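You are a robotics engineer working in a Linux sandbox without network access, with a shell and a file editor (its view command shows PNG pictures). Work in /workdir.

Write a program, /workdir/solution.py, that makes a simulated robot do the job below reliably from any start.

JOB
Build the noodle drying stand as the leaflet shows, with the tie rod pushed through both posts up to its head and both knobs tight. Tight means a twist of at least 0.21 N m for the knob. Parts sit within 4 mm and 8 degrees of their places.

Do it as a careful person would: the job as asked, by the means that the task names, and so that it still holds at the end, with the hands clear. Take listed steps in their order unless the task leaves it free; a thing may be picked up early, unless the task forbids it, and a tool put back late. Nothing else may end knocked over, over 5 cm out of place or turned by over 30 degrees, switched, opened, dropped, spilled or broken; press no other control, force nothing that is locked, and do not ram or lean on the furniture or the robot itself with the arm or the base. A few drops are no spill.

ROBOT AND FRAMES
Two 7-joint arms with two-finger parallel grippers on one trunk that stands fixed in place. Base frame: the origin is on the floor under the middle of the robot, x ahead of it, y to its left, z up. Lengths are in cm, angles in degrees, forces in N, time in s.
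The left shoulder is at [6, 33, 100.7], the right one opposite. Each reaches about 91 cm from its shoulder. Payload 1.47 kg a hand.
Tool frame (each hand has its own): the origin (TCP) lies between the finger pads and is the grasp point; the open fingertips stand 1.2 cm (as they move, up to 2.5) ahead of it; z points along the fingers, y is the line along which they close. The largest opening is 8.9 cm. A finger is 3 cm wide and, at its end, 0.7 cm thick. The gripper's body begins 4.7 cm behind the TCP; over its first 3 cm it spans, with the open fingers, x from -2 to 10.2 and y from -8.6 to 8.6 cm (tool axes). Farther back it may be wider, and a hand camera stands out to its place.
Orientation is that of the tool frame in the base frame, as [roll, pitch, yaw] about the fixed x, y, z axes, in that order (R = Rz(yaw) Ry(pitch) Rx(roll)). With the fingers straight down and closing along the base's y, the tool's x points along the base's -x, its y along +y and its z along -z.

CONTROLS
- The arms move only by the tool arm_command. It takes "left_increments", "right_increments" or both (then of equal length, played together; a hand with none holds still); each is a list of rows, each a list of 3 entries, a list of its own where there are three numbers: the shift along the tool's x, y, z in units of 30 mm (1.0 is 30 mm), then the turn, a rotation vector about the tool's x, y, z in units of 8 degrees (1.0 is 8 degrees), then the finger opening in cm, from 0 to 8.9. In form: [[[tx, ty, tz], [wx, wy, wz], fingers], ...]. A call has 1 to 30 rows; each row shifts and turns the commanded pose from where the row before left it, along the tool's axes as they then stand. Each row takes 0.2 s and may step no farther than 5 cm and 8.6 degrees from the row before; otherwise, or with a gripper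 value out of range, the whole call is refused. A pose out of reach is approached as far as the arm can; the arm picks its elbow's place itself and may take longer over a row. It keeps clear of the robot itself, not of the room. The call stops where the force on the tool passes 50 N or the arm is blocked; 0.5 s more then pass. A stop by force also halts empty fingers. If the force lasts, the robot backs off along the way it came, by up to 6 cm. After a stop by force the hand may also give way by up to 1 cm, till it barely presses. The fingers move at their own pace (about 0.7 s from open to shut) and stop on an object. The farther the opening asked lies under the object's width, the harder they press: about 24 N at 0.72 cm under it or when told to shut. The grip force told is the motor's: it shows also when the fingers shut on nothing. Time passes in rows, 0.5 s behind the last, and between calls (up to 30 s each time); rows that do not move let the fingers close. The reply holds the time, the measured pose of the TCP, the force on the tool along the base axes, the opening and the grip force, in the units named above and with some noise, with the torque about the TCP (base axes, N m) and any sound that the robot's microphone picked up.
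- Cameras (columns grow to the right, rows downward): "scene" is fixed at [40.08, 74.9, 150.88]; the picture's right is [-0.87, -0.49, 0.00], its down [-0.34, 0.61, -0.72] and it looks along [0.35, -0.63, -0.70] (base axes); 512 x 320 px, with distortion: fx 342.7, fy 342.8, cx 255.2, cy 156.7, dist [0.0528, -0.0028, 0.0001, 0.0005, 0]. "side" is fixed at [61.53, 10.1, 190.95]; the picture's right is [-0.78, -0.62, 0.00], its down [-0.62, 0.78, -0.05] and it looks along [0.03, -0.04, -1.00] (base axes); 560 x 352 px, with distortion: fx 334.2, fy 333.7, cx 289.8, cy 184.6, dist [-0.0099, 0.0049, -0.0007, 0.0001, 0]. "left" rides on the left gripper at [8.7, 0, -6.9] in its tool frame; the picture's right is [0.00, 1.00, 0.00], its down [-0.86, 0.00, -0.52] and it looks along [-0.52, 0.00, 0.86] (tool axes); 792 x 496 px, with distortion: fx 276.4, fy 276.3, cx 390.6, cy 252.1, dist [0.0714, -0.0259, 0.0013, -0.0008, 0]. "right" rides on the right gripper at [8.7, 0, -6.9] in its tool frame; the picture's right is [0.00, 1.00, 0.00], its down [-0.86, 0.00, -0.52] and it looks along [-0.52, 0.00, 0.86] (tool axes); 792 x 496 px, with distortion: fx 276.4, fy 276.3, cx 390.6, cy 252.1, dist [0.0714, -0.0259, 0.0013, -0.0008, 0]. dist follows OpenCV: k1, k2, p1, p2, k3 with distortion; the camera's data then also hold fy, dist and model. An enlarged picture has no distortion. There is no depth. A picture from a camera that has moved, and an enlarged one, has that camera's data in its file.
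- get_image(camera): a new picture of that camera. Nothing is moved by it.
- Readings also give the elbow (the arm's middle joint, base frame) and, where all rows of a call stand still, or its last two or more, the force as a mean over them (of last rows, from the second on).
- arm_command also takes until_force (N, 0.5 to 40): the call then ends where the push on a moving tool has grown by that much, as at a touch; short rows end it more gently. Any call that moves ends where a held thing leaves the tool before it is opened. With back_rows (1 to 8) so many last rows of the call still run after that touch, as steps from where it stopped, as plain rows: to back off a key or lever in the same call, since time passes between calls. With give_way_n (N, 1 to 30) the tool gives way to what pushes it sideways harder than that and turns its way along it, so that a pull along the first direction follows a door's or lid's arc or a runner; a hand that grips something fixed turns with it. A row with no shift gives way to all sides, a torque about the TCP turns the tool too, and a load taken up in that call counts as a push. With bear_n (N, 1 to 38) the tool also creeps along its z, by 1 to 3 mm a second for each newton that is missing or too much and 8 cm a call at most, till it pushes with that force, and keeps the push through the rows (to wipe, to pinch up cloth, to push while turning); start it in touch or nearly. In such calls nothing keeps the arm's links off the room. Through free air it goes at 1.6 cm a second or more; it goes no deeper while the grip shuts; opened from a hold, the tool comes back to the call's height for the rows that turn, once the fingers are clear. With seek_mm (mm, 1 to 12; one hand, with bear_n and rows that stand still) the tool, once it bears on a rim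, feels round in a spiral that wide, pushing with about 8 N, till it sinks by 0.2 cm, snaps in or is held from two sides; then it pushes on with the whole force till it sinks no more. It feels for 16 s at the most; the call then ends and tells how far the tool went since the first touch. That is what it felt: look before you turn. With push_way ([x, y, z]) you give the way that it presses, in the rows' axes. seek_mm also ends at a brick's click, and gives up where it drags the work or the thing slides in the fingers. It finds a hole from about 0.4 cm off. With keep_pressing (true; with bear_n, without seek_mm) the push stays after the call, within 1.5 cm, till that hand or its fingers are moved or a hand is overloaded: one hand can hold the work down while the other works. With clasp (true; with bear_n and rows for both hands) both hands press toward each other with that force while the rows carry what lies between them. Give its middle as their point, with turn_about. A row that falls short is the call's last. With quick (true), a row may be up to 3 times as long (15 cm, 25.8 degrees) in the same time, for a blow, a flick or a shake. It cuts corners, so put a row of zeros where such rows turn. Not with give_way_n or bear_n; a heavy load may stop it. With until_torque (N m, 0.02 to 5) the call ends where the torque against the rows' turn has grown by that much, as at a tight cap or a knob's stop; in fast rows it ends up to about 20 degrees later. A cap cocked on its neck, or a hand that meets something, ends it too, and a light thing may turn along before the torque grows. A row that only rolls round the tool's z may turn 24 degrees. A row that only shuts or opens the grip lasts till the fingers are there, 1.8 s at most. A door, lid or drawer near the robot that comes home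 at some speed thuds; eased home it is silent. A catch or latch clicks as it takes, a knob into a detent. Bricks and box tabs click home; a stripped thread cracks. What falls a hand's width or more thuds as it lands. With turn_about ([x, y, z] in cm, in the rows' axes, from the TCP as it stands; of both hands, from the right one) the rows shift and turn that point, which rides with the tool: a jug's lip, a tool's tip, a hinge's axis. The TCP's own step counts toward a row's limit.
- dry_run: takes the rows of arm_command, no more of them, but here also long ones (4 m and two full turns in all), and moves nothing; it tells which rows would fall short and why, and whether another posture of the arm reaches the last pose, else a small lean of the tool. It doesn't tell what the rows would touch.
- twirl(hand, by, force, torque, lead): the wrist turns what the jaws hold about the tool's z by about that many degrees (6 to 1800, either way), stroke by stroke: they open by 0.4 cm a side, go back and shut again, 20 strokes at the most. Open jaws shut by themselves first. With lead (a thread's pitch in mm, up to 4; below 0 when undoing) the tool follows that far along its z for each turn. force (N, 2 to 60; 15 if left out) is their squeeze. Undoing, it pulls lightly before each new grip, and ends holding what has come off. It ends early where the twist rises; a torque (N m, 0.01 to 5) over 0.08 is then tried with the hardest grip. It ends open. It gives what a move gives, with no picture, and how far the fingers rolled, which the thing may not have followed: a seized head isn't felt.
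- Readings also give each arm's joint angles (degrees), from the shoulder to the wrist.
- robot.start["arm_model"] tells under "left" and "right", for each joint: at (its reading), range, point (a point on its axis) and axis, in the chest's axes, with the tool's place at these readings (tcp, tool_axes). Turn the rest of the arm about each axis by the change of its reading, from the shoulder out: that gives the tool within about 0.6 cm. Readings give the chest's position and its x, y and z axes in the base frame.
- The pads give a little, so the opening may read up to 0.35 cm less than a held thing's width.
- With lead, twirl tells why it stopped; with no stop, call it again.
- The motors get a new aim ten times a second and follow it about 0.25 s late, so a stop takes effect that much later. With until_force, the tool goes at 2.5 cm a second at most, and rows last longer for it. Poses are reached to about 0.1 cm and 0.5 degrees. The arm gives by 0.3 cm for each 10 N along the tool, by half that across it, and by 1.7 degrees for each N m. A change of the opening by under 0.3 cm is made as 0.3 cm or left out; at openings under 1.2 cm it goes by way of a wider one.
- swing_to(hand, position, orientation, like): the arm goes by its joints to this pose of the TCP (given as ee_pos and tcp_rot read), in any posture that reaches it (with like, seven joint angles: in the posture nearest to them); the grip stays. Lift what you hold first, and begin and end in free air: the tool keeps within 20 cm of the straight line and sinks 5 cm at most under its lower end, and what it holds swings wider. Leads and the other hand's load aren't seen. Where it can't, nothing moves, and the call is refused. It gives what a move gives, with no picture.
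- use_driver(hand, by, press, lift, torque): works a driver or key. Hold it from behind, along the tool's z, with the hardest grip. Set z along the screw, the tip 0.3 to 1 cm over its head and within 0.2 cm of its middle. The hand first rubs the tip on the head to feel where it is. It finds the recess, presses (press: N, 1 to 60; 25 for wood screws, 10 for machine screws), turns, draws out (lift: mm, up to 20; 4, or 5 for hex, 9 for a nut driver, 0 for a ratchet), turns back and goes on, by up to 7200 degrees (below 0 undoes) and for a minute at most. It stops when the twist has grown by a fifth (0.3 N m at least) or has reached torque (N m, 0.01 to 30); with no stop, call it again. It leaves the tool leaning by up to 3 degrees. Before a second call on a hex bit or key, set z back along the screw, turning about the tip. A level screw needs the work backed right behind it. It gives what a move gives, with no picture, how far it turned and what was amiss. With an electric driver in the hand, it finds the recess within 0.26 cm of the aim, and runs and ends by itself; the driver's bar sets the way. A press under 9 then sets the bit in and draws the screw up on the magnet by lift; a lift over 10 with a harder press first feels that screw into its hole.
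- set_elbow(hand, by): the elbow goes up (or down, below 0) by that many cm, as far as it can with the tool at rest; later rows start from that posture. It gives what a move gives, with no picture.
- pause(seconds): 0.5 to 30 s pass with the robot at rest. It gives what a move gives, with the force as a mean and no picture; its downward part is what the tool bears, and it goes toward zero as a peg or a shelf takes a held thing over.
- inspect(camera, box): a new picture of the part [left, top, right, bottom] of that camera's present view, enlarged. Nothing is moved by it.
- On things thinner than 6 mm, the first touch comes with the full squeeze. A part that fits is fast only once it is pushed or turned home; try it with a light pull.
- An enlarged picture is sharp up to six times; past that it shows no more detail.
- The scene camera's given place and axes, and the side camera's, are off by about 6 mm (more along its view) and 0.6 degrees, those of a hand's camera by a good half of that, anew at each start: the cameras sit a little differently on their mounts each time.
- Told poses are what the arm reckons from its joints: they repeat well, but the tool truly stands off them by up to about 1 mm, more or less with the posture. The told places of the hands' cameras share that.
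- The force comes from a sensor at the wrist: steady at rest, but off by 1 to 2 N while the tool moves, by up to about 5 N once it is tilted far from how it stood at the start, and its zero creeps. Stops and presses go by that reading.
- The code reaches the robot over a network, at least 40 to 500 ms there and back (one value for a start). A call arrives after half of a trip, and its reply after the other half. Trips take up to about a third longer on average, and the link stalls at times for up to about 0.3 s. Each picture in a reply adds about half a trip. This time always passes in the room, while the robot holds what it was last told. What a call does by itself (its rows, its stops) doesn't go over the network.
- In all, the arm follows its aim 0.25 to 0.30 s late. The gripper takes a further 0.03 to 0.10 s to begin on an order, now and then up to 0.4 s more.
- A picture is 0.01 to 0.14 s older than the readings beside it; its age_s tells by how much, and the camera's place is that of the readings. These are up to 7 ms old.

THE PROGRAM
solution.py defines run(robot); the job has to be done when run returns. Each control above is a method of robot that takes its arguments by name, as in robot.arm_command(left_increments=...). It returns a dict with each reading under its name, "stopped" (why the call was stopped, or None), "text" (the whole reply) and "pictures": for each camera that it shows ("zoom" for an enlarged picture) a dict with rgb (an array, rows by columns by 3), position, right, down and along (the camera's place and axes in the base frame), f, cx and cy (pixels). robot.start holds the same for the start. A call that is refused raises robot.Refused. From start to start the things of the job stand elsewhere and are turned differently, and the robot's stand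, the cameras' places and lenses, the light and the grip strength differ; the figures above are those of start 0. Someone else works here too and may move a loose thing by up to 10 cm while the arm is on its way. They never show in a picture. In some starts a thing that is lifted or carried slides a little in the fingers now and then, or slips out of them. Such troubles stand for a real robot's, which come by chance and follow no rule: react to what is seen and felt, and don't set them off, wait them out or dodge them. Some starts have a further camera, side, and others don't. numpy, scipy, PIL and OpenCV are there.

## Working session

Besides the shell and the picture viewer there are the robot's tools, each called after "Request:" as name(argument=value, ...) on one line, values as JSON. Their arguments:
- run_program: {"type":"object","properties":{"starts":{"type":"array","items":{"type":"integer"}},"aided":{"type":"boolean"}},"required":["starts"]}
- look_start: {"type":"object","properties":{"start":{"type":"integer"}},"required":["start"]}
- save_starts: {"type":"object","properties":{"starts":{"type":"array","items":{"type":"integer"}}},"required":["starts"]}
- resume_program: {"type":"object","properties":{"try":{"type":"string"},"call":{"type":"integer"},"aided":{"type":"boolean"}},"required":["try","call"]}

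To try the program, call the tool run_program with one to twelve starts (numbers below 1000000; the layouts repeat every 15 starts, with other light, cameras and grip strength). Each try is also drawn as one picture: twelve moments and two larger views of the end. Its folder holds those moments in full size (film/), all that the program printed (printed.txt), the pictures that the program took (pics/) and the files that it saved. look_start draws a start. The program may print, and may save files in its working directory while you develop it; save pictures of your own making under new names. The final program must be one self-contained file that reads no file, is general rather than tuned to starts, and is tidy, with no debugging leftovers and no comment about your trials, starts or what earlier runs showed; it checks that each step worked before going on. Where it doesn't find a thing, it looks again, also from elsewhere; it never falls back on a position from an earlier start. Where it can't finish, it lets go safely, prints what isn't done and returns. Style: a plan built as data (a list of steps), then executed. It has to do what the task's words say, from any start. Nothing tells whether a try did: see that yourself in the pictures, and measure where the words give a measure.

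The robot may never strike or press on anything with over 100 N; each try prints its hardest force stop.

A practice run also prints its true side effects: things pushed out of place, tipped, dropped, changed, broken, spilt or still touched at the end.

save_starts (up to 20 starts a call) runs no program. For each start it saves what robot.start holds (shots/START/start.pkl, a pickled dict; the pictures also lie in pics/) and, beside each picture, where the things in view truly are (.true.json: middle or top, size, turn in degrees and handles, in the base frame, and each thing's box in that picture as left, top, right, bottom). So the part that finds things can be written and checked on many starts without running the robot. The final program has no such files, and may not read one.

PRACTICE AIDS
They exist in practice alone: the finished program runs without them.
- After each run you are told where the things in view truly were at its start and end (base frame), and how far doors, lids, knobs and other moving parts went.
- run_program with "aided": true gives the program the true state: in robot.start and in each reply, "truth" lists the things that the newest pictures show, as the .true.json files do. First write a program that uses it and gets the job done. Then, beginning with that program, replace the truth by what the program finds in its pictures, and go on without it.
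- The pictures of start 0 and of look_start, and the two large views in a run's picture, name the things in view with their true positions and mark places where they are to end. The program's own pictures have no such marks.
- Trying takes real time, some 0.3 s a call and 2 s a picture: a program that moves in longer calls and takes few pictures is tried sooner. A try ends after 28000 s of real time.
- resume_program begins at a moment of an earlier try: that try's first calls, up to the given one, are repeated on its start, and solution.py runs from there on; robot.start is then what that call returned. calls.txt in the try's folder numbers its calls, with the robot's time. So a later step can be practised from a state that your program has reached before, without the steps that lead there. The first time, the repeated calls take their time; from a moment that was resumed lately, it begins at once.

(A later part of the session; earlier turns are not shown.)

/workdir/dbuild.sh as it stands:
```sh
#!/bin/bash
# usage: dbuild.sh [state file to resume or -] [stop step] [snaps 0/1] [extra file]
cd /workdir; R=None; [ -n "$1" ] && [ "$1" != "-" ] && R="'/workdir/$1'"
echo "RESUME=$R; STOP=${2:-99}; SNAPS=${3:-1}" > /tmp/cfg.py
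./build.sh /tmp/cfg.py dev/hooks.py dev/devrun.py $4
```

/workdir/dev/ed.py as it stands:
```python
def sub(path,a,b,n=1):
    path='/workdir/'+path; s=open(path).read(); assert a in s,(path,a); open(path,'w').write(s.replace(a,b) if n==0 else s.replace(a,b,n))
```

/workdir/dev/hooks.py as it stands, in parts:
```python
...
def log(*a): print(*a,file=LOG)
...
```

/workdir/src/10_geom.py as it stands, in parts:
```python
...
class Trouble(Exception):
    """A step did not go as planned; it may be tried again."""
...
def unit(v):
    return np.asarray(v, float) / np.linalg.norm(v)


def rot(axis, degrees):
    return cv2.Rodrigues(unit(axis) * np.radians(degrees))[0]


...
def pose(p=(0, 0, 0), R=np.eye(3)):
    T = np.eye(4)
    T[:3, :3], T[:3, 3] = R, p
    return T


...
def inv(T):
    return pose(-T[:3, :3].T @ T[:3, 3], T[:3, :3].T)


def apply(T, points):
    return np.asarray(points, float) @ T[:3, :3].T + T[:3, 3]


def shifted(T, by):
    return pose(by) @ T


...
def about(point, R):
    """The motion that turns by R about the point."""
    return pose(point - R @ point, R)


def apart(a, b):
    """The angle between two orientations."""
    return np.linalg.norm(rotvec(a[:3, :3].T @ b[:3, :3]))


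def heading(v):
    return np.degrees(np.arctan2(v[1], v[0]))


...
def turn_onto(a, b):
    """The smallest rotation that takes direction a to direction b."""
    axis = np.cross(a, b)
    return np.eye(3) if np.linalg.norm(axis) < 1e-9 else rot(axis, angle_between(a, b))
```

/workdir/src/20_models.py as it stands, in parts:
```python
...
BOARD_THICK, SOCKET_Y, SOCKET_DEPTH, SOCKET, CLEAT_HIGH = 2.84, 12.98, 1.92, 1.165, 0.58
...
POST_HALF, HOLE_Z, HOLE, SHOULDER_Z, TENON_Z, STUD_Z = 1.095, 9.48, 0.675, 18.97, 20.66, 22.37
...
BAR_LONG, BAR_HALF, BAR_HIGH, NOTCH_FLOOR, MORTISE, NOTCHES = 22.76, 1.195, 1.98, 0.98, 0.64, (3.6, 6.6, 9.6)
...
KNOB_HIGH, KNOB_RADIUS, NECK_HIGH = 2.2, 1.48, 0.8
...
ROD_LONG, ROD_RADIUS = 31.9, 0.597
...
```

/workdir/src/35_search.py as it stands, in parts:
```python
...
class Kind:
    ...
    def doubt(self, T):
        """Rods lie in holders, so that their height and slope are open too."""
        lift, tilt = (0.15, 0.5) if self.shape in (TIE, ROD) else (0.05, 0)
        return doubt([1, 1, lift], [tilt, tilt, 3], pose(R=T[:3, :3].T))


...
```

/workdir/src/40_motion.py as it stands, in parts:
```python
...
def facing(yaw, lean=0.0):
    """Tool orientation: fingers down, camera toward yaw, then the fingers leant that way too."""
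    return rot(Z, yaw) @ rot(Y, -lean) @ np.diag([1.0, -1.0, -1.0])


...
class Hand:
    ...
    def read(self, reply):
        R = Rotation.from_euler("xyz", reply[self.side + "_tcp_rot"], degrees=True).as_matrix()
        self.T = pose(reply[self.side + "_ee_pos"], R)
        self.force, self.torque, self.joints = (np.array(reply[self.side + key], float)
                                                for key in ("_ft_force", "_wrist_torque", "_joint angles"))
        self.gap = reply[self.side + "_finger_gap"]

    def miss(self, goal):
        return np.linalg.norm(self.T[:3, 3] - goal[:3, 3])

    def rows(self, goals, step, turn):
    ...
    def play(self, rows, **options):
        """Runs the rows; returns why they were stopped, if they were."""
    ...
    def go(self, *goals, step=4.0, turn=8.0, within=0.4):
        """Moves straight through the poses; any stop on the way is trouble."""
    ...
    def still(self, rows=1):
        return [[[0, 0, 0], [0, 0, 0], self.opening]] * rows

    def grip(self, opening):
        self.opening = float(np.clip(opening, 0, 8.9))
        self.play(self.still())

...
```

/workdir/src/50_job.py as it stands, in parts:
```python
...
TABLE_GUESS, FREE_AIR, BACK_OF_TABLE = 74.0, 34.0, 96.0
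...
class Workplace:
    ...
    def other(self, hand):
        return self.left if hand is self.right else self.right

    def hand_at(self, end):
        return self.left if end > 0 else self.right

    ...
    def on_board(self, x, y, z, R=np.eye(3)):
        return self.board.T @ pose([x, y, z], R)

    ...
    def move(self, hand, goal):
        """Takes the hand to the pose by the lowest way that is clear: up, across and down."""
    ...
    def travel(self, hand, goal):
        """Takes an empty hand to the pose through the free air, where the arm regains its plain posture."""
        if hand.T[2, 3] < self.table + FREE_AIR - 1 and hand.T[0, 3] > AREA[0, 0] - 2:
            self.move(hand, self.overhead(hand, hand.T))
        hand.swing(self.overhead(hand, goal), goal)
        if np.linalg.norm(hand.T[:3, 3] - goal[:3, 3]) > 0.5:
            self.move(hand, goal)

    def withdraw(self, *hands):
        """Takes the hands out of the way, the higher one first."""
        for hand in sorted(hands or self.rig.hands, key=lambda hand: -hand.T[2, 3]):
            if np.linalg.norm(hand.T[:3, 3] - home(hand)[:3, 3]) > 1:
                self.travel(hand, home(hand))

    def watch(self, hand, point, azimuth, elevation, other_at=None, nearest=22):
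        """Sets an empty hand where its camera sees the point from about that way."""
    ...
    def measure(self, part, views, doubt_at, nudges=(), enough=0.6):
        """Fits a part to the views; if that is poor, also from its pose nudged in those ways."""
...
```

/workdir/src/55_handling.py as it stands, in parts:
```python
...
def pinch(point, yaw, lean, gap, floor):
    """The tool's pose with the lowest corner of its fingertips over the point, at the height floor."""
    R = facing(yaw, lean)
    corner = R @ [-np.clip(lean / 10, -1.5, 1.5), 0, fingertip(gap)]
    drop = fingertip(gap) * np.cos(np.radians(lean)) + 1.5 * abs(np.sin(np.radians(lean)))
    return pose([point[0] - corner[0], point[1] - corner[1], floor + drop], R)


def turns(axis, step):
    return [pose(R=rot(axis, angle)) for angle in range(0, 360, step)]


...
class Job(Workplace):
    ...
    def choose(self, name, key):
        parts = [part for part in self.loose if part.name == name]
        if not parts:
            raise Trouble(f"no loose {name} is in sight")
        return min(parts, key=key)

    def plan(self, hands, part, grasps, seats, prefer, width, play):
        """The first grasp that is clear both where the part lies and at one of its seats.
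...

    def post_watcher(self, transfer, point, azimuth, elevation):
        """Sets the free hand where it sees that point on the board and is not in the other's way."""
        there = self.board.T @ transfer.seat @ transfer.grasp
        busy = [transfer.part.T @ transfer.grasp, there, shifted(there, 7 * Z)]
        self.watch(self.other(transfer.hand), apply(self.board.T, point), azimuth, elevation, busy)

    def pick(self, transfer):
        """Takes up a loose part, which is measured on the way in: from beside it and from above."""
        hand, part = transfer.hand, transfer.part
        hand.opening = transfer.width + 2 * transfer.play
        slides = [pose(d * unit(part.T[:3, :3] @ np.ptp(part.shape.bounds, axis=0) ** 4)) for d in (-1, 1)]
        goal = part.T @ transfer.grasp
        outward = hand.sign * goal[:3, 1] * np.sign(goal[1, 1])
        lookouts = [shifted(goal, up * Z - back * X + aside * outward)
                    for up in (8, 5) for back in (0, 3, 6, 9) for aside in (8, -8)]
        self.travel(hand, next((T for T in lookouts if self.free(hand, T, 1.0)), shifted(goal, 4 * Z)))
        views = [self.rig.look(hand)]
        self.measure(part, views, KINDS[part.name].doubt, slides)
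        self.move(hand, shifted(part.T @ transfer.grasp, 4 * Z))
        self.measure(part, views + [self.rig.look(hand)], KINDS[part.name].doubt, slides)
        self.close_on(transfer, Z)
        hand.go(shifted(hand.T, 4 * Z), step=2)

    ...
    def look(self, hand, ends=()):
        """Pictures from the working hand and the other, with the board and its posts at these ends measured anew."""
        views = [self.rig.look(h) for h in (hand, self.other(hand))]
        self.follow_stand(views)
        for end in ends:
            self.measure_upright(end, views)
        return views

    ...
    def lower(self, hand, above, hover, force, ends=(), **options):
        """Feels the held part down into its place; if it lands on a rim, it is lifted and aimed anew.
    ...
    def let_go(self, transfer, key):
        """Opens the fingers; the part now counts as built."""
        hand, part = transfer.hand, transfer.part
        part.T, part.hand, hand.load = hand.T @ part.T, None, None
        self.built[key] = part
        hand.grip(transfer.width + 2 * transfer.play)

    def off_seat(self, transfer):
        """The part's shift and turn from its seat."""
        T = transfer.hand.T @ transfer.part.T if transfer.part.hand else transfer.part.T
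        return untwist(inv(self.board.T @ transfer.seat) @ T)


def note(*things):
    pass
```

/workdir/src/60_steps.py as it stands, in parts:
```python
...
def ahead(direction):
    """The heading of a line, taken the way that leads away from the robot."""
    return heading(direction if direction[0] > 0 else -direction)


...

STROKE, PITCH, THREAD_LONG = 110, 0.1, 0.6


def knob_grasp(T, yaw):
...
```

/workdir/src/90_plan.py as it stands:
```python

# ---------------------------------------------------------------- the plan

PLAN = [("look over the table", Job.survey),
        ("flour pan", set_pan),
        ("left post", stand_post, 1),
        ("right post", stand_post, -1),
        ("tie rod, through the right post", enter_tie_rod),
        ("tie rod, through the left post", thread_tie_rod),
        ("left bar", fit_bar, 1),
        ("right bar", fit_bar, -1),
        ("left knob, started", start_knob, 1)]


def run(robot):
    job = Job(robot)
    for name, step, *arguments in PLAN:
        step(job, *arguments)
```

```bash
cd /workdir && sed -e 's/ q \[[^]]*\]//' -e "s/'push_way[^]]*\]//" runs/027_start3/log.txt | cut -c1-230 > /tmp/l.txt; sed -n 12,52p /tmp/l.txt; echo ...; tail -95 /tmp/l.txt
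```

```text
  #241 429s swing r [ 55.03   1.13 108.08] f [ 0.1 -0.3 -0.3] tq [0.03 0.01 0.06] gap 3.43   
  #242 431s arm_c r [55.05  1.15 99.78] f [ 0.  -0.3 -0.1] tq [0.01 0.01 0.04] gap 3.43 3  
* board 0.94 346 [ 0.02 -0.02  0.01  0.   -0.   -0.01]
* measure post 0.91 230 [-0.    0.01 -0.01  1.16 -0.03  0.13] | est-true [0.01 0.03 0.12] post yaw -87.0 tilt 1
* post on board [-0.   12.99 -1.93  1.16 -0.03  0.13]
* measure bar 0.83 744 [ 0.    0.04 -0.   -0.39 -0.05 -0.06] | est-true [0.01 0.   0.09] notched bar yaw -87.0 tilt 1
* bar on board [-0.01 12.64 17.04  0.78 -0.08  0.07]
  #245 434s arm_c l [ 69.49  12.82 101.31] f [0.  0.9 0.8] tq [-0.14  0.02 -0.04] gap 2.87 1  
* board 0.94 339 [-0.   -0.    0.02  0.   -0.   -0.  ]
* measure post 0.91 237 [-0.    0.01  0.    1.05  0.14  0.15] | est-true [0.04 0.05 0.15] post yaw -87.0 tilt 1
* post on board [-0.   12.99 -1.92  1.05  0.14  0.15]
* measure bar 0.84 705 [-0.06  0.   -0.02 -0.31 -0.21 -0.1 ] | est-true [ 0.01 -0.    0.1 ] notched bar yaw -87.0 tilt 1
* bar on board [-0.02 12.64 17.03  0.75 -0.08  0.05]
* measure knob 0.85 187 [-0.03  0.08  0.08  0.85 -0.35  0.02] | est-true [-0.02  0.07  0.09] knob yaw -36.0 tilt 0
* aim error [ 0.02  0.15  0.01  1.02 -0.21 -0.04]
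  #248 437s arm_c l [69.49 12.98 99.8 ] f [-0.3  1.   1.7] tq [ 0.01  0.04 -0.02] gap 2.87 9 {'until_force': 3} ["stopped in row 8 (left hand): the force on the tool changed by as much as was asked; the commanded pose now lies on 
* lowered to 0.08 [-0.06  0.23  0.08  0.12 -0.03 -0.01]
  #249 441s arm_c l [69.81 14.36 99.76] f [-1.  -0.4  2.8] tq [ 0.09 -0.01  0.04] gap 2.87 14 {'bear_n': 3, , 'until_torque': 0.2} 
  #250 443s arm_c l [69.73 14.3  99.67] f [-0.7 -0.6  0.3] tq [ 0.1  -0.1   0.03] gap 4.05 1  
  #251 446s arm_c l [69.6  12.9  99.68] f [-0.3  0.8  1. ] tq [-0.13 -0.03 -0.04] gap 4.05 14  
  #252 447s arm_c l [69.53 12.89 99.68] f [-0.5  0.4  0.9] tq [-0.09 -0.04 -0.03] gap 2.96 1  
  #253 451s arm_c l [69.79 14.44 99.63] f [-1.4 -0.8  3.2] tq [0.03 0.06 0.05] gap 2.96 14 {'bear_n': 3, , 'until_torque': 0.2} 
  #254 452s arm_c l [69.84 14.42 99.55] f [-0.4 -0.9  0.4] tq [ 0.15 -0.07  0.03] gap 4.08 1  
  #255 456s arm_c l [69.55 13.06 99.76] f [-0.2  0.4  1.1] tq [-0.09  0.01 -0.02] gap 4.08 14  
  #256 457s arm_c l [69.54 13.04 99.75] f [-0.2  0.7  1.2] tq [-0.13  0.   -0.04] gap 2.99 1  
  #257 460s arm_c l [69.81 14.5  99.71] f [-1.  -1.1  2.9] tq [-0.01  0.01  0.06] gap 2.99 14 {'bear_n': 3, , 'until_torque': 0.2} 
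  #258 462s arm_c l [69.88 14.57 99.6 ] f [-0.8 -0.8  0.2] tq [ 0.12 -0.12  0.05] gap 4.08 1  
  #259 465s arm_c l [69.54 12.93 99.75] f [-0.2  0.5  1.2] tq [-0.1   0.02 -0.02] gap 4.08 14  
* board 0.91 334 [ 0.01  0.01 -0.    0.   -0.   -0.  ]
* measure post 0.86 221 [ 0.   -0.01  0.    0.04 -0.19 -0.17] | est-true [-0.01  0.05  0.15] post yaw -89.0 tilt 0
* post on board [ 0.   12.97 -1.92  0.04 -0.19 -0.17]
* measure bar 0.80 614 [ 0.03  0.01 -0.04 -0.36  0.15 -1.5 ] | est-true [-0.01  0.06  0.08] notched bar yaw -89.0 tilt 0
* bar on board [-0.03 12.97 17.01 -0.32 -0.04 -1.67]
* measure knob 0.83 246 [ 0.04 -0.01  0.33 -0.   -0.    0.  ] | est-true [0.03 0.06 0.08] knob yaw -7.0 tilt 0
* knob on bar [ 0.04 -0.01  0.53 -0.   -0.    0.  ]
===== 9 knob test from call 261
  #262 468s arm_c l [69.56 13.23 99.6 ] f [-0.2  0.6  1.4] tq [-0.11  0.01 -0.02] gap 4.08 1  
  #263 472s arm_c l [69.86 14.5  99.69] f [-0.7 -0.9  0.4] tq [ 0.14 -0.12  0.05] gap 2.87 15 {'until_torque': 0.25} 
* stroke 0 None
  #264 476s arm_c l [69.5  13.25 99.75] f [-0.3  0.3  1.3] tq [-0.07 -0.01 -0.01] gap 4.11 15  
* [('base board', [70.7, 0.8, 75.7], -88.0, 0), ('post', [70.1, 13.7, 86.1], -90.0, 0), ('notched bar', [70.1, 13.7, 94.9], -89.0, 0), ('knob', [70.1, 13.7, 97.5], -117.0, 0)]
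...
  #317 608s arm_c l [69.27 13.65 99.24] f [-0.2 -0.3 -1.7] tq [-0.13 -0.12  0.  ] gap 2.96 3 {'until_torque': 0.15} 
  #318 609s arm_c l [69.24 13.79 99.28] f [-0.7  0.1 -0.5] tq [-0.11 -0.1   0.01] gap 2.96 3 {'until_torque': 0.15} 
  #319 610s arm_c l [69.31 13.87 99.27] f [-0.8  0.2 -1.7] tq [ 0.01 -0.12  0.01] gap 2.96 3 {'until_torque': 0.15} 
  #320 612s arm_c l [69.3  14.   99.27] f [-1.2  0.2 -1.5] tq [-0.08 -0.07  0.  ] gap 2.96 3 {'until_torque': 0.15} 
  #321 613s arm_c l [69.35 14.16 99.26] f [-1.2 -0.1 -1.4] tq [ 0.06 -0.1   0.04] gap 2.96 3 {'until_torque': 0.15} 
  #322 614s arm_c l [69.41 14.16 99.27] f [-1.   0.2 -0.6] tq [ 0.03 -0.09  0.04] gap 2.96 3 {'until_torque': 0.15} 
  #323 616s arm_c l [69.49 14.32 99.24] f [-1.  0. -2.] tq [ 0.   -0.15  0.04] gap 2.96 3 {'until_torque': 0.15} 
  #324 617s arm_c l [69.58 14.39 99.23] f [-1.1 -0.7 -2. ] tq [ 0.01 -0.19  0.08] gap 2.96 3 {'until_torque': 0.15} 
  #325 618s arm_c l [69.64 14.52 99.26] f [-0.9 -1.2 -0.9] tq [-0.01 -0.14  0.07] gap 2.96 3 {'until_torque': 0.15} 
  #326 620s arm_c l [69.73 14.52 99.28] f [-0.9 -0.6 -2.1] tq [ 0.09 -0.17  0.07] gap 2.96 3 {'until_torque': 0.15} 
  #327 621s arm_c l [69.86 14.63 99.24] f [-1.2 -0.9 -2.3] tq [-0.01 -0.15  0.08] gap 2.96 3 {'until_torque': 0.15} 
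* stroke 14 None
  #328 625s arm_c l [69.46 13.33 99.39] f [-0.3  0.6  1. ] tq [-0.09 -0.01 -0.05] gap 4.05 15  
  #329 626s arm_c l [69.43 13.29 99.36] f [-0.5  0.9  1.2] tq [-0.16 -0.02 -0.06] gap 2.96 1  
  #330 627s arm_c l [69.4  13.34 99.35] f [-0.8  1.   3. ] tq [-0.07 -0.05 -0.03] gap 2.96 3 {'until_torque': 0.15} 
  #331 628s arm_c l [69.41 13.49 99.38] f [-0.7  1.   3.5] tq [ 0.01 -0.08 -0.02] gap 2.96 3 {'until_torque': 0.15} 
  #332 630s arm_c l [69.29 13.58 99.38] f [-0.5  1.1  2.8] tq [ 0.   -0.14 -0.04] gap 2.92 3 {'until_torque': 0.15} 
  #333 631s arm_c l [69.3  13.67 99.37] f [-0.8  1.1  3.8] tq [ 0.01 -0.18 -0.01] gap 2.92 3 {'until_torque': 0.15} 
  #334 632s arm_c l [69.33 13.76 99.36] f [-0.8  1.4  4.6] tq [ 0.09 -0.14  0.  ] gap 2.92 3 {'until_torque': 0.15} 
  #335 634s arm_c l [69.35 13.93 99.36] f [-1.   1.   4.4] tq [ 0.11 -0.16  0.01] gap 2.92 3 {'until_torque': 0.15} 
  #336 635s arm_c l [69.33 13.97 99.36] f [-0.7  0.1  4. ] tq [ 0.02 -0.2   0.03] gap 2.92 3 {'until_torque': 0.15} 
  #337 636s arm_c l [69.41 14.06 99.34] f [-1.4  0.5  5.4] tq [-0.02 -0.07  0.02] gap 2.92 3 {'until_torque': 0.15} 
  #338 638s arm_c l [69.39 14.18 99.36] f [-1.5  0.2  5.9] tq [-0.02 -0.14  0.05] gap 2.92 3 {'until_torque': 0.15} 
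  #339 639s arm_c l [69.48 14.3  99.35] f [-0.5 -0.2  4.7] tq [-0.05 -0.15  0.05] gap 2.92 3 {'until_torque': 0.15} 
  #340 640s arm_c l [69.58 14.33 99.34] f [-1.4  0.   5.3] tq [ 0.   -0.06  0.06] gap 2.92 3 {'until_torque': 0.15} 
  #341 641s arm_c l [69.71 14.44 99.33] f [-0.8 -0.1  6. ] tq [-0.02 -0.21  0.07] gap 2.92 3 {'until_torque': 0.15} 
  #342 643s arm_c l [69.78 14.46 99.33] f [-1.2 -0.3  6.1] tq [-0.02 -0.22  0.08] gap 2.92 3 {'until_torque': 0.15} 
  #343 644s arm_c l [69.84 14.52 99.31] f [-1.  -0.4  6.4] tq [ 0.03 -0.1   0.06] gap 2.92 3 {'until_torque': 0.15} 
* stroke 15 None
  #344 648s arm_c l [69.54 13.3  98.94] f [-0.6  0.4  1.4] tq [-0.1  -0.03 -0.05] gap 4.17 15  
  #345 650s arm_c l [69.49 13.34 98.89] f [-0.5  0.5  1.3] tq [-0.11 -0.04 -0.05] gap 2.99 1  
  #346 651s arm_c l [69.46 13.41 99.21] f [-0.4  1.2 -1. ] tq [-0.05 -0.09 -0.04] gap 2.99 3 {'until_torque': 0.15} 
  #347 653s arm_c l [69.38 13.42 99.15] f [-0.4  1.1 -1.4] tq [-0.1   0.   -0.02] gap 2.99 3 {'until_torque': 0.15} 
  #348 654s arm_c l [69.29 13.56 99.21] f [-0.3  1.7 -1.7] tq [ 0.05 -0.07 -0.01] gap 2.99 3 {'until_torque': 0.15} 
  #349 655s arm_c l [69.26 13.63 99.15] f [-0.5  1.3 -1.2] tq [ 0.11 -0.11 -0.01] gap 2.99 3 {'until_torque': 0.15} 
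  #350 656s arm_c l [69.33 13.75 99.2 ] f [-1.   0.7 -0.5] tq [-0.05 -0.07  0.  ] gap 2.99 3 {'until_torque': 0.15} 
  #351 658s arm_c l [69.31 13.84 99.15] f [-0.8  0.4 -1.7] tq [-0.01 -0.14  0.  ] gap 2.99 3 {'until_torque': 0.15} 
  #352 659s arm_c l [69.34 14.   99.16] f [-0.5  0.2 -1.5] tq [-0.02 -0.14  0.03] gap 2.99 3 {'until_torque': 0.15} 
  #353 660s arm_c l [69.35 14.12 99.19] f [-0.8  0.  -1.8] tq [ 0.02 -0.15  0.07] gap 2.99 3 {'until_torque': 0.15} 
  #354 662s arm_c l [69.46 14.21 99.17] f [-0.6  0.  -1. ] tq [ 0.12 -0.13  0.18] gap 2.99 3 {'until_torque': 0.15} 
* stroke 16 None
* [('base board', [70.7, 0.8, 75.7], -88.0, 0), ('post', [70.1, 13.8, 86.4], -90.0, 0), ('notched bar', [70.1, 13.8, 95.2], -90.0, 0), ('knob', [70.1, 13.8, 97.3], -34.0, 0)]
  #357 663s arm_c l [69.44 14.3  99.2 ] f [-0.9 -0.7 -0.8] tq [ 0.03 -0.14  0.22] gap 2.99 2  
* turned 2 0.22
  #358 664s arm_c l [69.46 14.29 99.19] f [-0.8 -0.2 -1.6] tq [ 0.04 -0.13  0.23] gap 2.99 2  
* turned 4 0.23
  #359 666s arm_c l [69.48 14.27 99.2 ] f [-1.   0.  -2.3] tq [ 0.03 -0.15  0.25] gap 2.99 2  
* turned 6 0.25
* [('base board', [70.7, 0.8, 75.7], -88.0, 0), ('post', [70.1, 13.8, 86.4], -90.0, 0), ('notched bar', [70.1, 13.8, 95.2], -90.0, 0), ('knob', [70.1, 13.8, 97.3], -39.0, 0)]
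  #362 667s arm_c l [69.52 14.27 99.17] f [-1.3 -0.2 -2. ] tq [ 0.04 -0.12  0.28] gap 2.99 2  
* turned 8 0.28
  #363 668s arm_c l [69.5  14.35 99.19] f [-0.5 -0.8 -0.5] tq [ 0.05 -0.15  0.33] gap 2.99 2  
* turned 10 0.33
  #364 670s arm_c l [69.5  14.36 99.2 ] f [-0.8 -0.2 -1.5] tq [ 0.06 -0.11  0.31] gap 2.99 2  
* turned 12 0.31
* [('base board', [70.7, 0.8, 75.7], -88.0, 0), ('post', [70.1, 13.8, 86.4], -90.0, 0), ('notched bar', [70.1, 13.8, 95.2], -90.0, 0), ('knob', [70.1, 13.8, 97.3], -44.0, 0)]
  #367 671s arm_c l [69.53 14.38 99.2 ] f [-0.8  0.  -1.9] tq [ 0.04 -0.12  0.27] gap 2.99 2  
* turned 14 0.27
  #368 672s arm_c l [69.6  14.4  99.21] f [-0.7 -0.2 -0.8] tq [ 0.01 -0.1   0.24] gap 2.99 2  
* turned 16 0.24
  #369 673s arm_c l [69.63 14.38 99.2 ] f [-0.7 -0.1 -0.7] tq [ 0.04 -0.13  0.23] gap 2.96 2  
* turned 18 0.23
* [('base board', [70.7, 0.8, 75.7], -88.0, 0), ('post', [70.1, 13.8, 86.4], -90.0, 0), ('notched bar', [70.1, 13.8, 95.2], -90.0, 0), ('knob', [70.1, 13.8, 97.3], -44.0, 0)]
  #372 675s arm_c l [69.62 14.41 99.2 ] f [-0.9  0.3 -1.3] tq [ 0.04 -0.13  0.19] gap 2.96 2  
* turned 20 0.19
  #373 676s arm_c l [69.71 14.41 99.21] f [-1.1 -0.5  0.1] tq [ 0.07 -0.16  0.2 ] gap 2.92 2  
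* turned 22 0.20
  #374 677s arm_c l [69.7  14.41 99.2 ] f [-1.1 -0.3 -0.1] tq [ 0.   -0.18  0.26] gap 2.92 2  
* turned 24 0.26
* [('base board', [70.7, 0.8, 75.7], -88.0, 0), ('post', [70.1, 13.8, 86.4], -90.0, 0), ('notched bar', [70.1, 13.9, 95.2], -90.0, 0), ('knob', [70.1, 13.8, 97.3], -44.0, 0)]
  #377 679s arm_c l [69.66 14.43 99.19] f [-1.  -0.5  0.1] tq [ 0.09 -0.09  0.37] gap 2.92 2  
* turned 26 0.37
  #378 680s arm_c l [69.72 14.49 99.19] f [-1.1 -0.7  0.4] tq [ 0.06 -0.12  0.41] gap 2.92 2  
* turned 28 0.41
  #379 681s arm_c l [69.75 14.5  99.19] f [-0.8 -0.9 -1.8] tq [ 0.07 -0.1   0.41] gap 2.92 2  
* turned 30 0.41
* [('base board', [70.7, 0.8, 75.7], -88.0, 0), ('post', [70.1, 13.8, 86.4], -90.0, 0), ('notched bar', [70.1, 13.9, 95.2], -90.0, 0), ('knob', [70.1, 13.9, 97.3], -49.0, 0)]
  #382 683s arm_c l [69.72 14.52 99.19] f [-0.2 -0.8 -0.7] tq [ 0.05 -0.1   0.42] gap 2.92 2  
* turned 32 0.42
  #383 684s arm_c l [69.77 14.51 99.19] f [-0.7 -0.8 -2. ] tq [ 0.1  -0.1   0.46] gap 2.87 2  
* turned 34 0.46
  #384 685s arm_c l [69.84 14.51 99.21] f [-1.4 -0.5 -2.4] tq [ 0.05 -0.17  0.54] gap 2.87 2  
* turned 36 0.54
* [('base board', [70.7, 0.8, 75.7], -88.0, 0), ('post', [70.1, 13.8, 86.4], -90.0, 0), ('notched bar', [70.1, 13.9, 95.2], -91.0, 0), ('knob', [70.1, 13.9, 97.3], -53.0, 0)]
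* [('base board', [70.7, 0.8, 75.7], -88.0, 0), ('post', [70.1, 13.8, 86.4], -90.0, 0), ('notched bar', [70.1, 13.9, 95.2], -91.0, 0), ('knob', [70.1, 13.9, 97.3], -53.0, 0)]
  #389 688s arm_c l [69.87 14.58 99.26] f [-1.2 -0.4  0.1] tq [ 0.06 -0.18  0.06] gap 4.11 1  
* [('base board', [70.7, 0.8, 75.7], -88.0, 0), ('post', [70.1, 13.7, 86.1], -89.0, 0), ('notched bar', [70.1, 13.8, 94.9], -90.0, 0), ('knob', [70.1, 13.7, 97.0], -52.0, 0)]
  #392 689s arm_c l [ 69.82  14.59 103.24] f [-0.7 -0.6  0. ] tq [ 0.1  -0.11  0.05] gap 4.11 2  
* board 0.96 406 [ 0.05 -0.03 -0.02  0.   -0.   -0.04]
* measure post 0.89 208 [ 0.01 -0.01 -0.   -0.13 -0.07 -0.21] | est-true [0.07 0.06 0.12] post yaw -89.0 tilt 0
* post on board [ 0.01 12.97 -1.92 -0.13 -0.07 -0.21]
* measure bar 0.78 854 [-0.04  0.02 -0.02  0.66 -0.05 -1.8 ] | est-true [ 0.02 -0.01  0.07] notched bar yaw -90.0 tilt 0
* bar on board [-0.05 13.04 17.03  0.53 -0.13 -2.  ]
* measure knob 0.75 215 [ 0.05 -0.04 -0.14 -0.01  0.01 -0.  ] | est-true [0.07 0.02 0.11] knob yaw -52.0 tilt 0
* knob on bar [ 0.05 -0.04  0.06 -0.01  0.01 -0.  ]
```

```bash
cd /workdir && python3 - <<'E'
import sys; sys.path.insert(0,'dev')
from ed import sub
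s=open('src/60_steps.py').read()
s=s[:s.index('\n\nSTROKE, PITCH')]
open('src/60_steps.py','w').write(s)
open('src/65_knobs.py','w').write('''

STROKE, PITCH, THREAD_LONG, KNOB_OPENING = 110, 0.1, 0.6, 4.1


def knob_grasp(T, yaw):
    """The tool's pose round a knob at T. It leans, since upright it would be out of the arm's reach."""
    return pinch(T[:3, 3] - 1.4 * rot(Z, yaw) @ X, yaw, 20, 2 * KNOB_RADIUS, T[2, 3] + 0.4)


def stroke_yaw(job, end):
    """The tool's yaw at the beginning of a stroke."""
    return heading(job.on_board(0, end * SOCKET_Y, 0)[:3, 3] - job.hand_at(end).arm.shoulder) + STROKE / 2


def arc(T, axis, degrees, step=8.0):
    """Poses from T on round the vertical line through the point axis."""
    return [about(axis, rot(Z, turn)) @ T for turn in np.linspace(0, degrees, int(abs(degrees) / step) + 2)[1:]]


def watch_knob(job, end):
    hand, top = job.hand_at(end), job.built["bar", end].T @ pose(BAR_HIGH * Z)
    busy = [hand.T] + arc(knob_grasp(top, stroke_yaw(job, end)), top[:3, 3], -STROKE, 30)
    job.watch(job.other(hand), top[:3, 3], -end * 120, 20, busy, 28)


def stroke(job, end, degrees, step, **options):
    """The fingers shut on the knob, turn it clockwise, open and come back.

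    Returns whether its resistance ended the turn early, and the twist that it bore then.
    """
    hand, knob, start = job.hand_at(end), job.built["knob", end], job.hand_at(end).command
    axis, lowest = knob.T[:3, 3], apply(job.built["bar", end].T, BAR_HIGH * Z)[2]
    hand.opening = 0
    stopped = hand.play(hand.still() + hand.rows(arc(start, axis, -degrees, step), 1, 8.5), **options)
    if abs(hand.gap - 2 * KNOB_RADIUS) > 0.4:
        raise Trouble("the fingers did not close on the knob")
    twist = hand.torque[2]
    hand.grip(KNOB_OPENING)
    twist -= hand.torque[2]
    knob.T = pose([axis[0], axis[1], max(axis[2] - PITCH * degrees / 360, lowest)])
    back = arc(hand.command, axis, apart(start, hand.command))[:-1]
    hand.go(*back, knob_grasp(knob.T, stroke_yaw(job, end)), turn=8.5)
    note("stroke", stopped, twist)
    return bool(stopped), twist


def start_knob(job, end):
    """A knob is set on the post's stud and given its first turn under a light press."""
    hand, bar = job.hand_at(end), job.built["bar", end]
    knob = job.choose("knob", lambda part: -end * part.T[1, 3])
    grasps = [knob_grasp(knob.T, heading(knob.T[:3, 3] - hand.arm.shoulder) + end * turn)
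              for turn in (0, -20, 20, -40, 40, -60, 60)]
    seats = [pose([0, end * SOCKET_Y, SHOULDER_Z + BAR_HIGH - SOCKET_DEPTH]) @ turn for turn in turns(Z, 5)]
    transfer = job.plan([hand], knob, grasps, seats, facing(stroke_yaw(job, end), 20), 2 * KNOB_RADIUS, 0.55)
    job.pick(transfer)

    def above(height):
        return pose(apply(bar.T, (BAR_HIGH + THREAD_LONG + height) * Z), (job.board.T @ transfer.seat)[:3, :3])

    job.move(hand, above(3.5) @ inv(knob.T))
    watch_knob(job, end)
    job.look(hand, [end])
    job.lower(hand, above, 1.6, 3, [end])
    job.count_as_built(hand, ("knob", end))
    for _ in range(3):
        stroke(job, end, STROKE, 8, bear_n=3, push_way=(-hand.T[2, :3]).tolist(), until_torque=0.2)
    hand.go(shifted(hand.T, 3.5 * Z), step=2)


def tighten_knob(job, end):
    """With its post drawn upright, the knob is run down in quick strokes and tightened in a slow one."""
    hand, knob, bar = job.hand_at(end), job.built["knob", end], job.built["bar", end]
    hand.opening = KNOB_OPENING
    job.travel(hand, shifted(knob_grasp(knob.T, stroke_yaw(job, end)), 3.5 * Z))
    watch_knob(job, end)
    job.look(hand, [end])
    hand.go(knob_grasp(knob.T, stroke_yaw(job, end)), step=1)
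    hand.grip(0)
    lean = (job.on_board(0, end * SOCKET_Y, 0) - knob.T)[:3, 3] * [1, 1, 0]
    hand.go(shifted(hand.command, lean), step=0.3)
    knob.T = shifted(knob.T, lean)
    if not any(stroke(job, end, STROKE, 8, until_torque=0.2)[0] for _ in range(24)):
        raise Trouble("the knob turns without getting tight")
    if not any(stroke(job, end, 56, 2, until_torque=0.34)[1] > 0.27 for _ in range(4)):
        raise Trouble("the knob cannot be made tight")
    hand.go(shifted(hand.T, 3.5 * Z), step=2)
    job.look(hand, [end])
    if (inv(bar.T) @ knob.T)[2, 3] > BAR_HIGH + 0.25:
        raise Trouble("the knob is stuck above its bar")
    job.withdraw()


def lay_rod(job, notch):
    """A drying rod is taken at its middle and laid into the notches that far ahead of the posts."""
    rod = job.choose("rod", lambda part: part.T[1, 3])
    hand = job.left
    grasps = [pinch(rod.T[:3, 3], ahead(rod.T[:3, 2]), lean, 1.2, max(rod.T[2, 3] - 0.75, job.table + 0.2))
              for lean in (50, 45, 35)]
    height = SHOULDER_Z - SOCKET_DEPTH + NOTCH_FLOOR + ROD_RADIUS
    seats = [pose([notch, 0, height], rot(X, way)) @ turn for way in (90, -90) for turn in turns(Z, 5)]
    prefer = rot(Y, -np.clip(8 + 2.5 * notch, 0, 30)) @ facing(-90 * hand.sign, 50)
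    transfer = job.plan([hand], rod, grasps, seats, prefer, 2 * ROD_RADIUS, 0.35)
    job.post_watcher(transfer, [0, -hand.sign * SOCKET_Y, height], -hand.sign * 120, 35, 28)
    job.pick(transfer)

    def above(lift):
        """The rod's pose over the notches as they truly stand, in the middle of the board."""
        seat, bars = job.board.T @ transfer.seat, [job.built["bar", end].T for end in (-1, 1)]
        a, b = (apply(T, [notch * np.sign(T[0, 0]), 0, NOTCH_FLOOR + ROD_RADIUS + lift]) for T in bars)
        way = unit(b - a) * np.sign((b - a) @ seat[:3, 2])
        return pose(a + way * (way @ (seat[:3, 3] - a)), turn_onto(seat[:3, 2], way) @ seat[:3, :3])

    job.move(hand, above(4) @ inv(rod.T))
    job.lower(hand, above, 1.8, 2, [-1, 1])
    note("rod seated", job.off_seat(transfer))
    job.let_go(transfer, ("rod", notch))
    hand.go(shifted(hand.T, -5 * unit(hand.T[:3, 2] * [1, 0, 1])), step=2)
    job.measure(rod, job.look(hand, [-1, 1]), lambda T: doubt([0.2, 0.2, 0.5], 1))
    note("rod lies", job.off_seat(transfer))
''')
sub('src/55_handling.py','''        hand, part = transfer.hand, transfer.part
        part.T, part.hand, hand.load = hand.T @ part.T, None, None
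        self.built[key] = part
        hand.grip(transfer.width + 2 * transfer.play)
''','''        self.count_as_built(transfer.hand, key)
        transfer.hand.grip(transfer.width + 2 * transfer.play)

    def count_as_built(self, hand, key):
        part = self.built[key] = hand.load
        part.T, part.hand, hand.load = hand.T @ part.T, None, None
''')
sub('src/55_handling.py','def post_watcher(self, transfer, point, azimuth, elevation):','def post_watcher(self, transfer, point, azimuth, elevation, nearest=22):')
sub('src/55_handling.py','azimuth, elevation, busy)','azimuth, elevation, busy, nearest)')
sub('src/50_job.py','''        if hand.T[2, 3] < self.table + FREE_AIR - 1 and''','''        if hand.miss(goal) < 3 and apart(hand.T, goal) < 10:
            return self.move(hand, goal)
        if hand.T[2, 3] < self.table + FREE_AIR - 1 and''')
sub('src/90_plan.py','''        ("left knob, started", start_knob, 1)]''','''        ("left knob, started", start_knob, 1),
        ("left knob, tight", tighten_knob, 1),
        ("right knob, started", start_knob, -1),
        ("right knob, tight", tighten_knob, -1),
        *[(f"drying rod at {notch:+} cm", lay_rod, notch) for notch in (-3.6, 9.6, -6.6, 6.6, -9.6, 3.6)]]''')
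E
./dbuild.sh runs/021_start3/state_08.pkl 99 1
```

```text
(no output)
```

Request:
resume_program(try="021_start3", call=230, aided=true)

```text
start 3: the program ran to its end; ended at 658 s after 97 calls; force stops 0; side effects: none; picture: runs/028_start3/film.png
truly, at the start (base frame, cm): base board middle [70.7, 0.8, 75.7], turned -88.0 degrees; post middle [70.9, -19.6, 75.1], turned -83.0 degrees; notched bar middle [72.2, -31.3, 75.0], turned -89.0 degrees; post middle [68.3, -26.2, 75.1], turned -85.0 degrees; notched bar middle [74.6, -39.1, 75.0], turned -91.0 degrees; tie rod middle [72.2, -45.6, 75.8], turned -99.0 degrees; drying rod middle [76.0, 44.5, 75.8], turned -107.0 degrees; drying rod middle [74.8, 40.5, 75.8], turned -107.0 degrees; drying rod middle [73.6, 36.5, 75.8], turned -107.0 degrees; drying rod middle [72.4, 32.4, 75.8], turned -107.0 degrees; drying rod middle [71.2, 28.4, 75.8], turned -107.0 degrees; drying rod middle [69.9, 24.3, 75.8], turned -107.0 degrees; flour pan middle [88.0, 3.7, 75.1], turned -87.0 degrees; knob middle [58.6, 10.7, 75.1], turned -98.0 degrees; knob middle [56.5, -1.0, 75.1], turned -82.0 degrees
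truly, at the end (base frame, cm): base board middle [70.7, 0.8, 75.7], turned -88.0 degrees; post middle [70.1, 13.8, 86.1], turned -90.0 degrees; notched bar middle [70.1, 13.8, 94.9], turned -90.0 degrees; post middle [71.2, -12.2, 86.1], turned -88.0 degrees; notched bar middle [71.2, -12.3, 94.9], turned -88.0 degrees; tie rod middle [70.6, 0.2, 84.4], turned 2.0 degrees; drying rod middle [76.0, 44.5, 75.8], turned -107.0 degrees; drying rod middle [74.8, 40.5, 75.8], turned -107.0 degrees; drying rod middle [73.6, 36.5, 75.8], turned -107.0 degrees; drying rod middle [72.4, 32.4, 75.8], turned -107.0 degrees; drying rod middle [71.2, 28.4, 75.8], turned -107.0 degrees; drying rod middle [69.9, 24.3, 75.8], turned -107.0 degrees; flour pan middle [70.6, 0.6, 78.0], turned -88.0 degrees; knob middle [70.1, 13.8, 97.0], turned -46.0 degrees; knob middle [56.5, -1.0, 75.1], turned -82.0 degrees; rod holder middle [73.0, 34.4, 74.9], turned -107.0 degrees
step 8 left knob, started from call 230
step 9 left knob, tight from call 258
Traceback (most recent call last):
  File "solution.py", line 1453, in run
    try: step(job,*arguments)
         ~~~~^^^^^^^^^^^^^^^^
  File "solution.py", line 1320, in tighten_knob
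    raise Trouble("the knob cannot be made tight")
<run_path>.Trouble: the knob cannot be made tight
```

```bash
cd /workdir && cat > dev/lg.sh <<'E'
#!/bin/bash
# compact log of a run
sed -e 's/ q \[[^]]*\]//' -e "s/'push_way[^]]*\]//" -e 's/  */ /g' /workdir/runs/$1*/log.txt | cut -c1-${2:-220}
E
chmod +x dev/lg.sh; dev/lg.sh 028 300 | tail -36
```

```text
 #307 616s arm_c l [69.88 14.57 99.52] f [-0.9 -0.1 -0.3] tq [ 0.11 -0.13 0.05] gap 2.92 15 {'until_torque': 0.2} 
 #308 618s arm_c l [69.94 14.65 99.48] f [-0.9 -0.4 0.4] tq [ 0.07 -0.14 0.05] gap 4.17 1 
 #309 621s arm_c l [69.51 13.26 99.39] f [-0.1 1.4 1.5] tq [-0.19 0.03 -0.06] gap 4.17 14 
* stroke None 0.00
 #310 626s arm_c l [69.85 14.52 99.36] f [-0.9 -0.3 0.3] tq [ 0.13 -0.12 0.04] gap 2.96 15 {'until_torque': 0.2} 
 #311 627s arm_c l [69.83 14.51 99.37] f [-0.9 -0.5 0.2] tq [ 0.09 -0.13 0.05] gap 4.05 1 
 #312 630s arm_c l [69.43 13.21 99.29] f [-0.7 1.1 1.2] tq [-0.18 -0.06 -0.08] gap 4.05 14 
* stroke None -0.01
 #313 634s arm_c l [69.48 14.26 99.35] f [-0.9 -1.4 1.1] tq [-0.12 -0.12 -0.18] gap 2.96 15 {'until_torque': 0.2} ['stopped in row 13 (left hand): the torque grew by the amount asked; the commanded pose is now the measured one']
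 #314 635s arm_c l [69.47 14.35 99.35] f [-1. 0.3 0.5] tq [-0.01 -0.12 0.02] gap 4.08 1 
 #315 638s arm_c l [69.48 13.28 99.39] f [-0.7 0.7 1.4] tq [-0.13 -0.04 -0.05] gap 4.08 10 
* stroke stopped in row 13 (left hand): the torque grew by the amount asked; the commanded pose is now the measured one -0.20
 #316 640s arm_c l [69.41 13.38 99.32] f [-0.5 0.6 0.7] tq [-0.08 -0.08 0.04] gap 2.92 30 {'until_torque': 0.34} ['stopped in row 7 (left hand): the torque grew by the amount asked; the commanded pose is now the measured one']
 #317 641s arm_c l [69.41 13.37 99.31] f [-0.5 0.7 0.8] tq [-0.12 -0.04 -0.05] gap 4.11 1 
 #318 642s arm_c l [69.41 13.25 99.25] f [-0.7 0.8 0.9] tq [-0.13 -0.07 -0.06] gap 4.11 1 
* stroke stopped in row 7 (left hand): the torque grew by the amount asked; the commanded pose is now the measured one 0.09
 #319 646s arm_c l [69.37 13.4 99.24] f [-0.2 0.7 1.2] tq [-0.1 0. -0.01] gap 2.87 30 {'until_torque': 0.34} ['stopped in row 6 (left hand): the torque grew by the amount asked; the commanded pose is now the measured one']
 #320 647s arm_c l [69.36 13.4 99.24] f [-0.3 0.7 0.9] tq [-0.11 -0.01 -0.04] gap 4.11 1 
 #321 648s arm_c l [69.46 13.28 99.24] f [-0.6 0.8 1. ] tq [-0.14 -0.05 -0.06] gap 4.11 1 
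* stroke stopped in row 6 (left hand): the torque grew by the amount asked; the commanded pose is now the measured one 0.03
 #322 651s arm_c l [69.42 13.4 99.23] f [-0.4 0.9 1.3] tq [-0.11 -0.06 -0.05] gap 2.87 30 {'until_torque': 0.34} ['stopped in row 7 (left hand): the torque grew by the amount asked; the commanded pose is now the measured one']
 #323 652s arm_c l [69.42 13.41 99.23] f [-0.6 0.8 1.2] tq [-0.13 -0.04 -0.06] gap 4.11 1 
 #324 653s arm_c l [69.53 13.3 99.18] f [-0.3 1.1 0.7] tq [-0.16 -0.03 -0.06] gap 4.11 1 
* stroke stopped in row 7 (left hand): the torque grew by the amount asked; the commanded pose is now the measured one 0.01
 #325 656s arm_c l [69.44 13.41 99.24] f [-0.5 0.9 0.9] tq [-0.1 -0.06 -0.03] gap 2.87 30 {'until_torque': 0.34} ['stopped in row 7 (left hand): the torque grew by the amount asked; the commanded pose is now the measured one']
 #326 657s arm_c l [69.45 13.41 99.25] f [-0.6 0.8 1. ] tq [-0.12 -0.05 -0.04] gap 4.11 1 
 #327 658s arm_c l [69.51 13.3 99.21] f [-0.6 1.1 1.1] tq [-0.18 -0.06 -0.07] gap 4.11 2 
* stroke stopped in row 7 (left hand): the torque grew by the amount asked; the commanded pose is now the measured one 0.01
Traceback (most recent call last):
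 File "solution.py", line 1453, in run
 try: step(job,*arguments)
 ~~~~^^^^^^^^^^^^^^^^
 File "solution.py", line 1320, in tighten_knob
 raise Trouble("the knob cannot be made tight")
<run_path>.Trouble: the knob cannot be made tight
```

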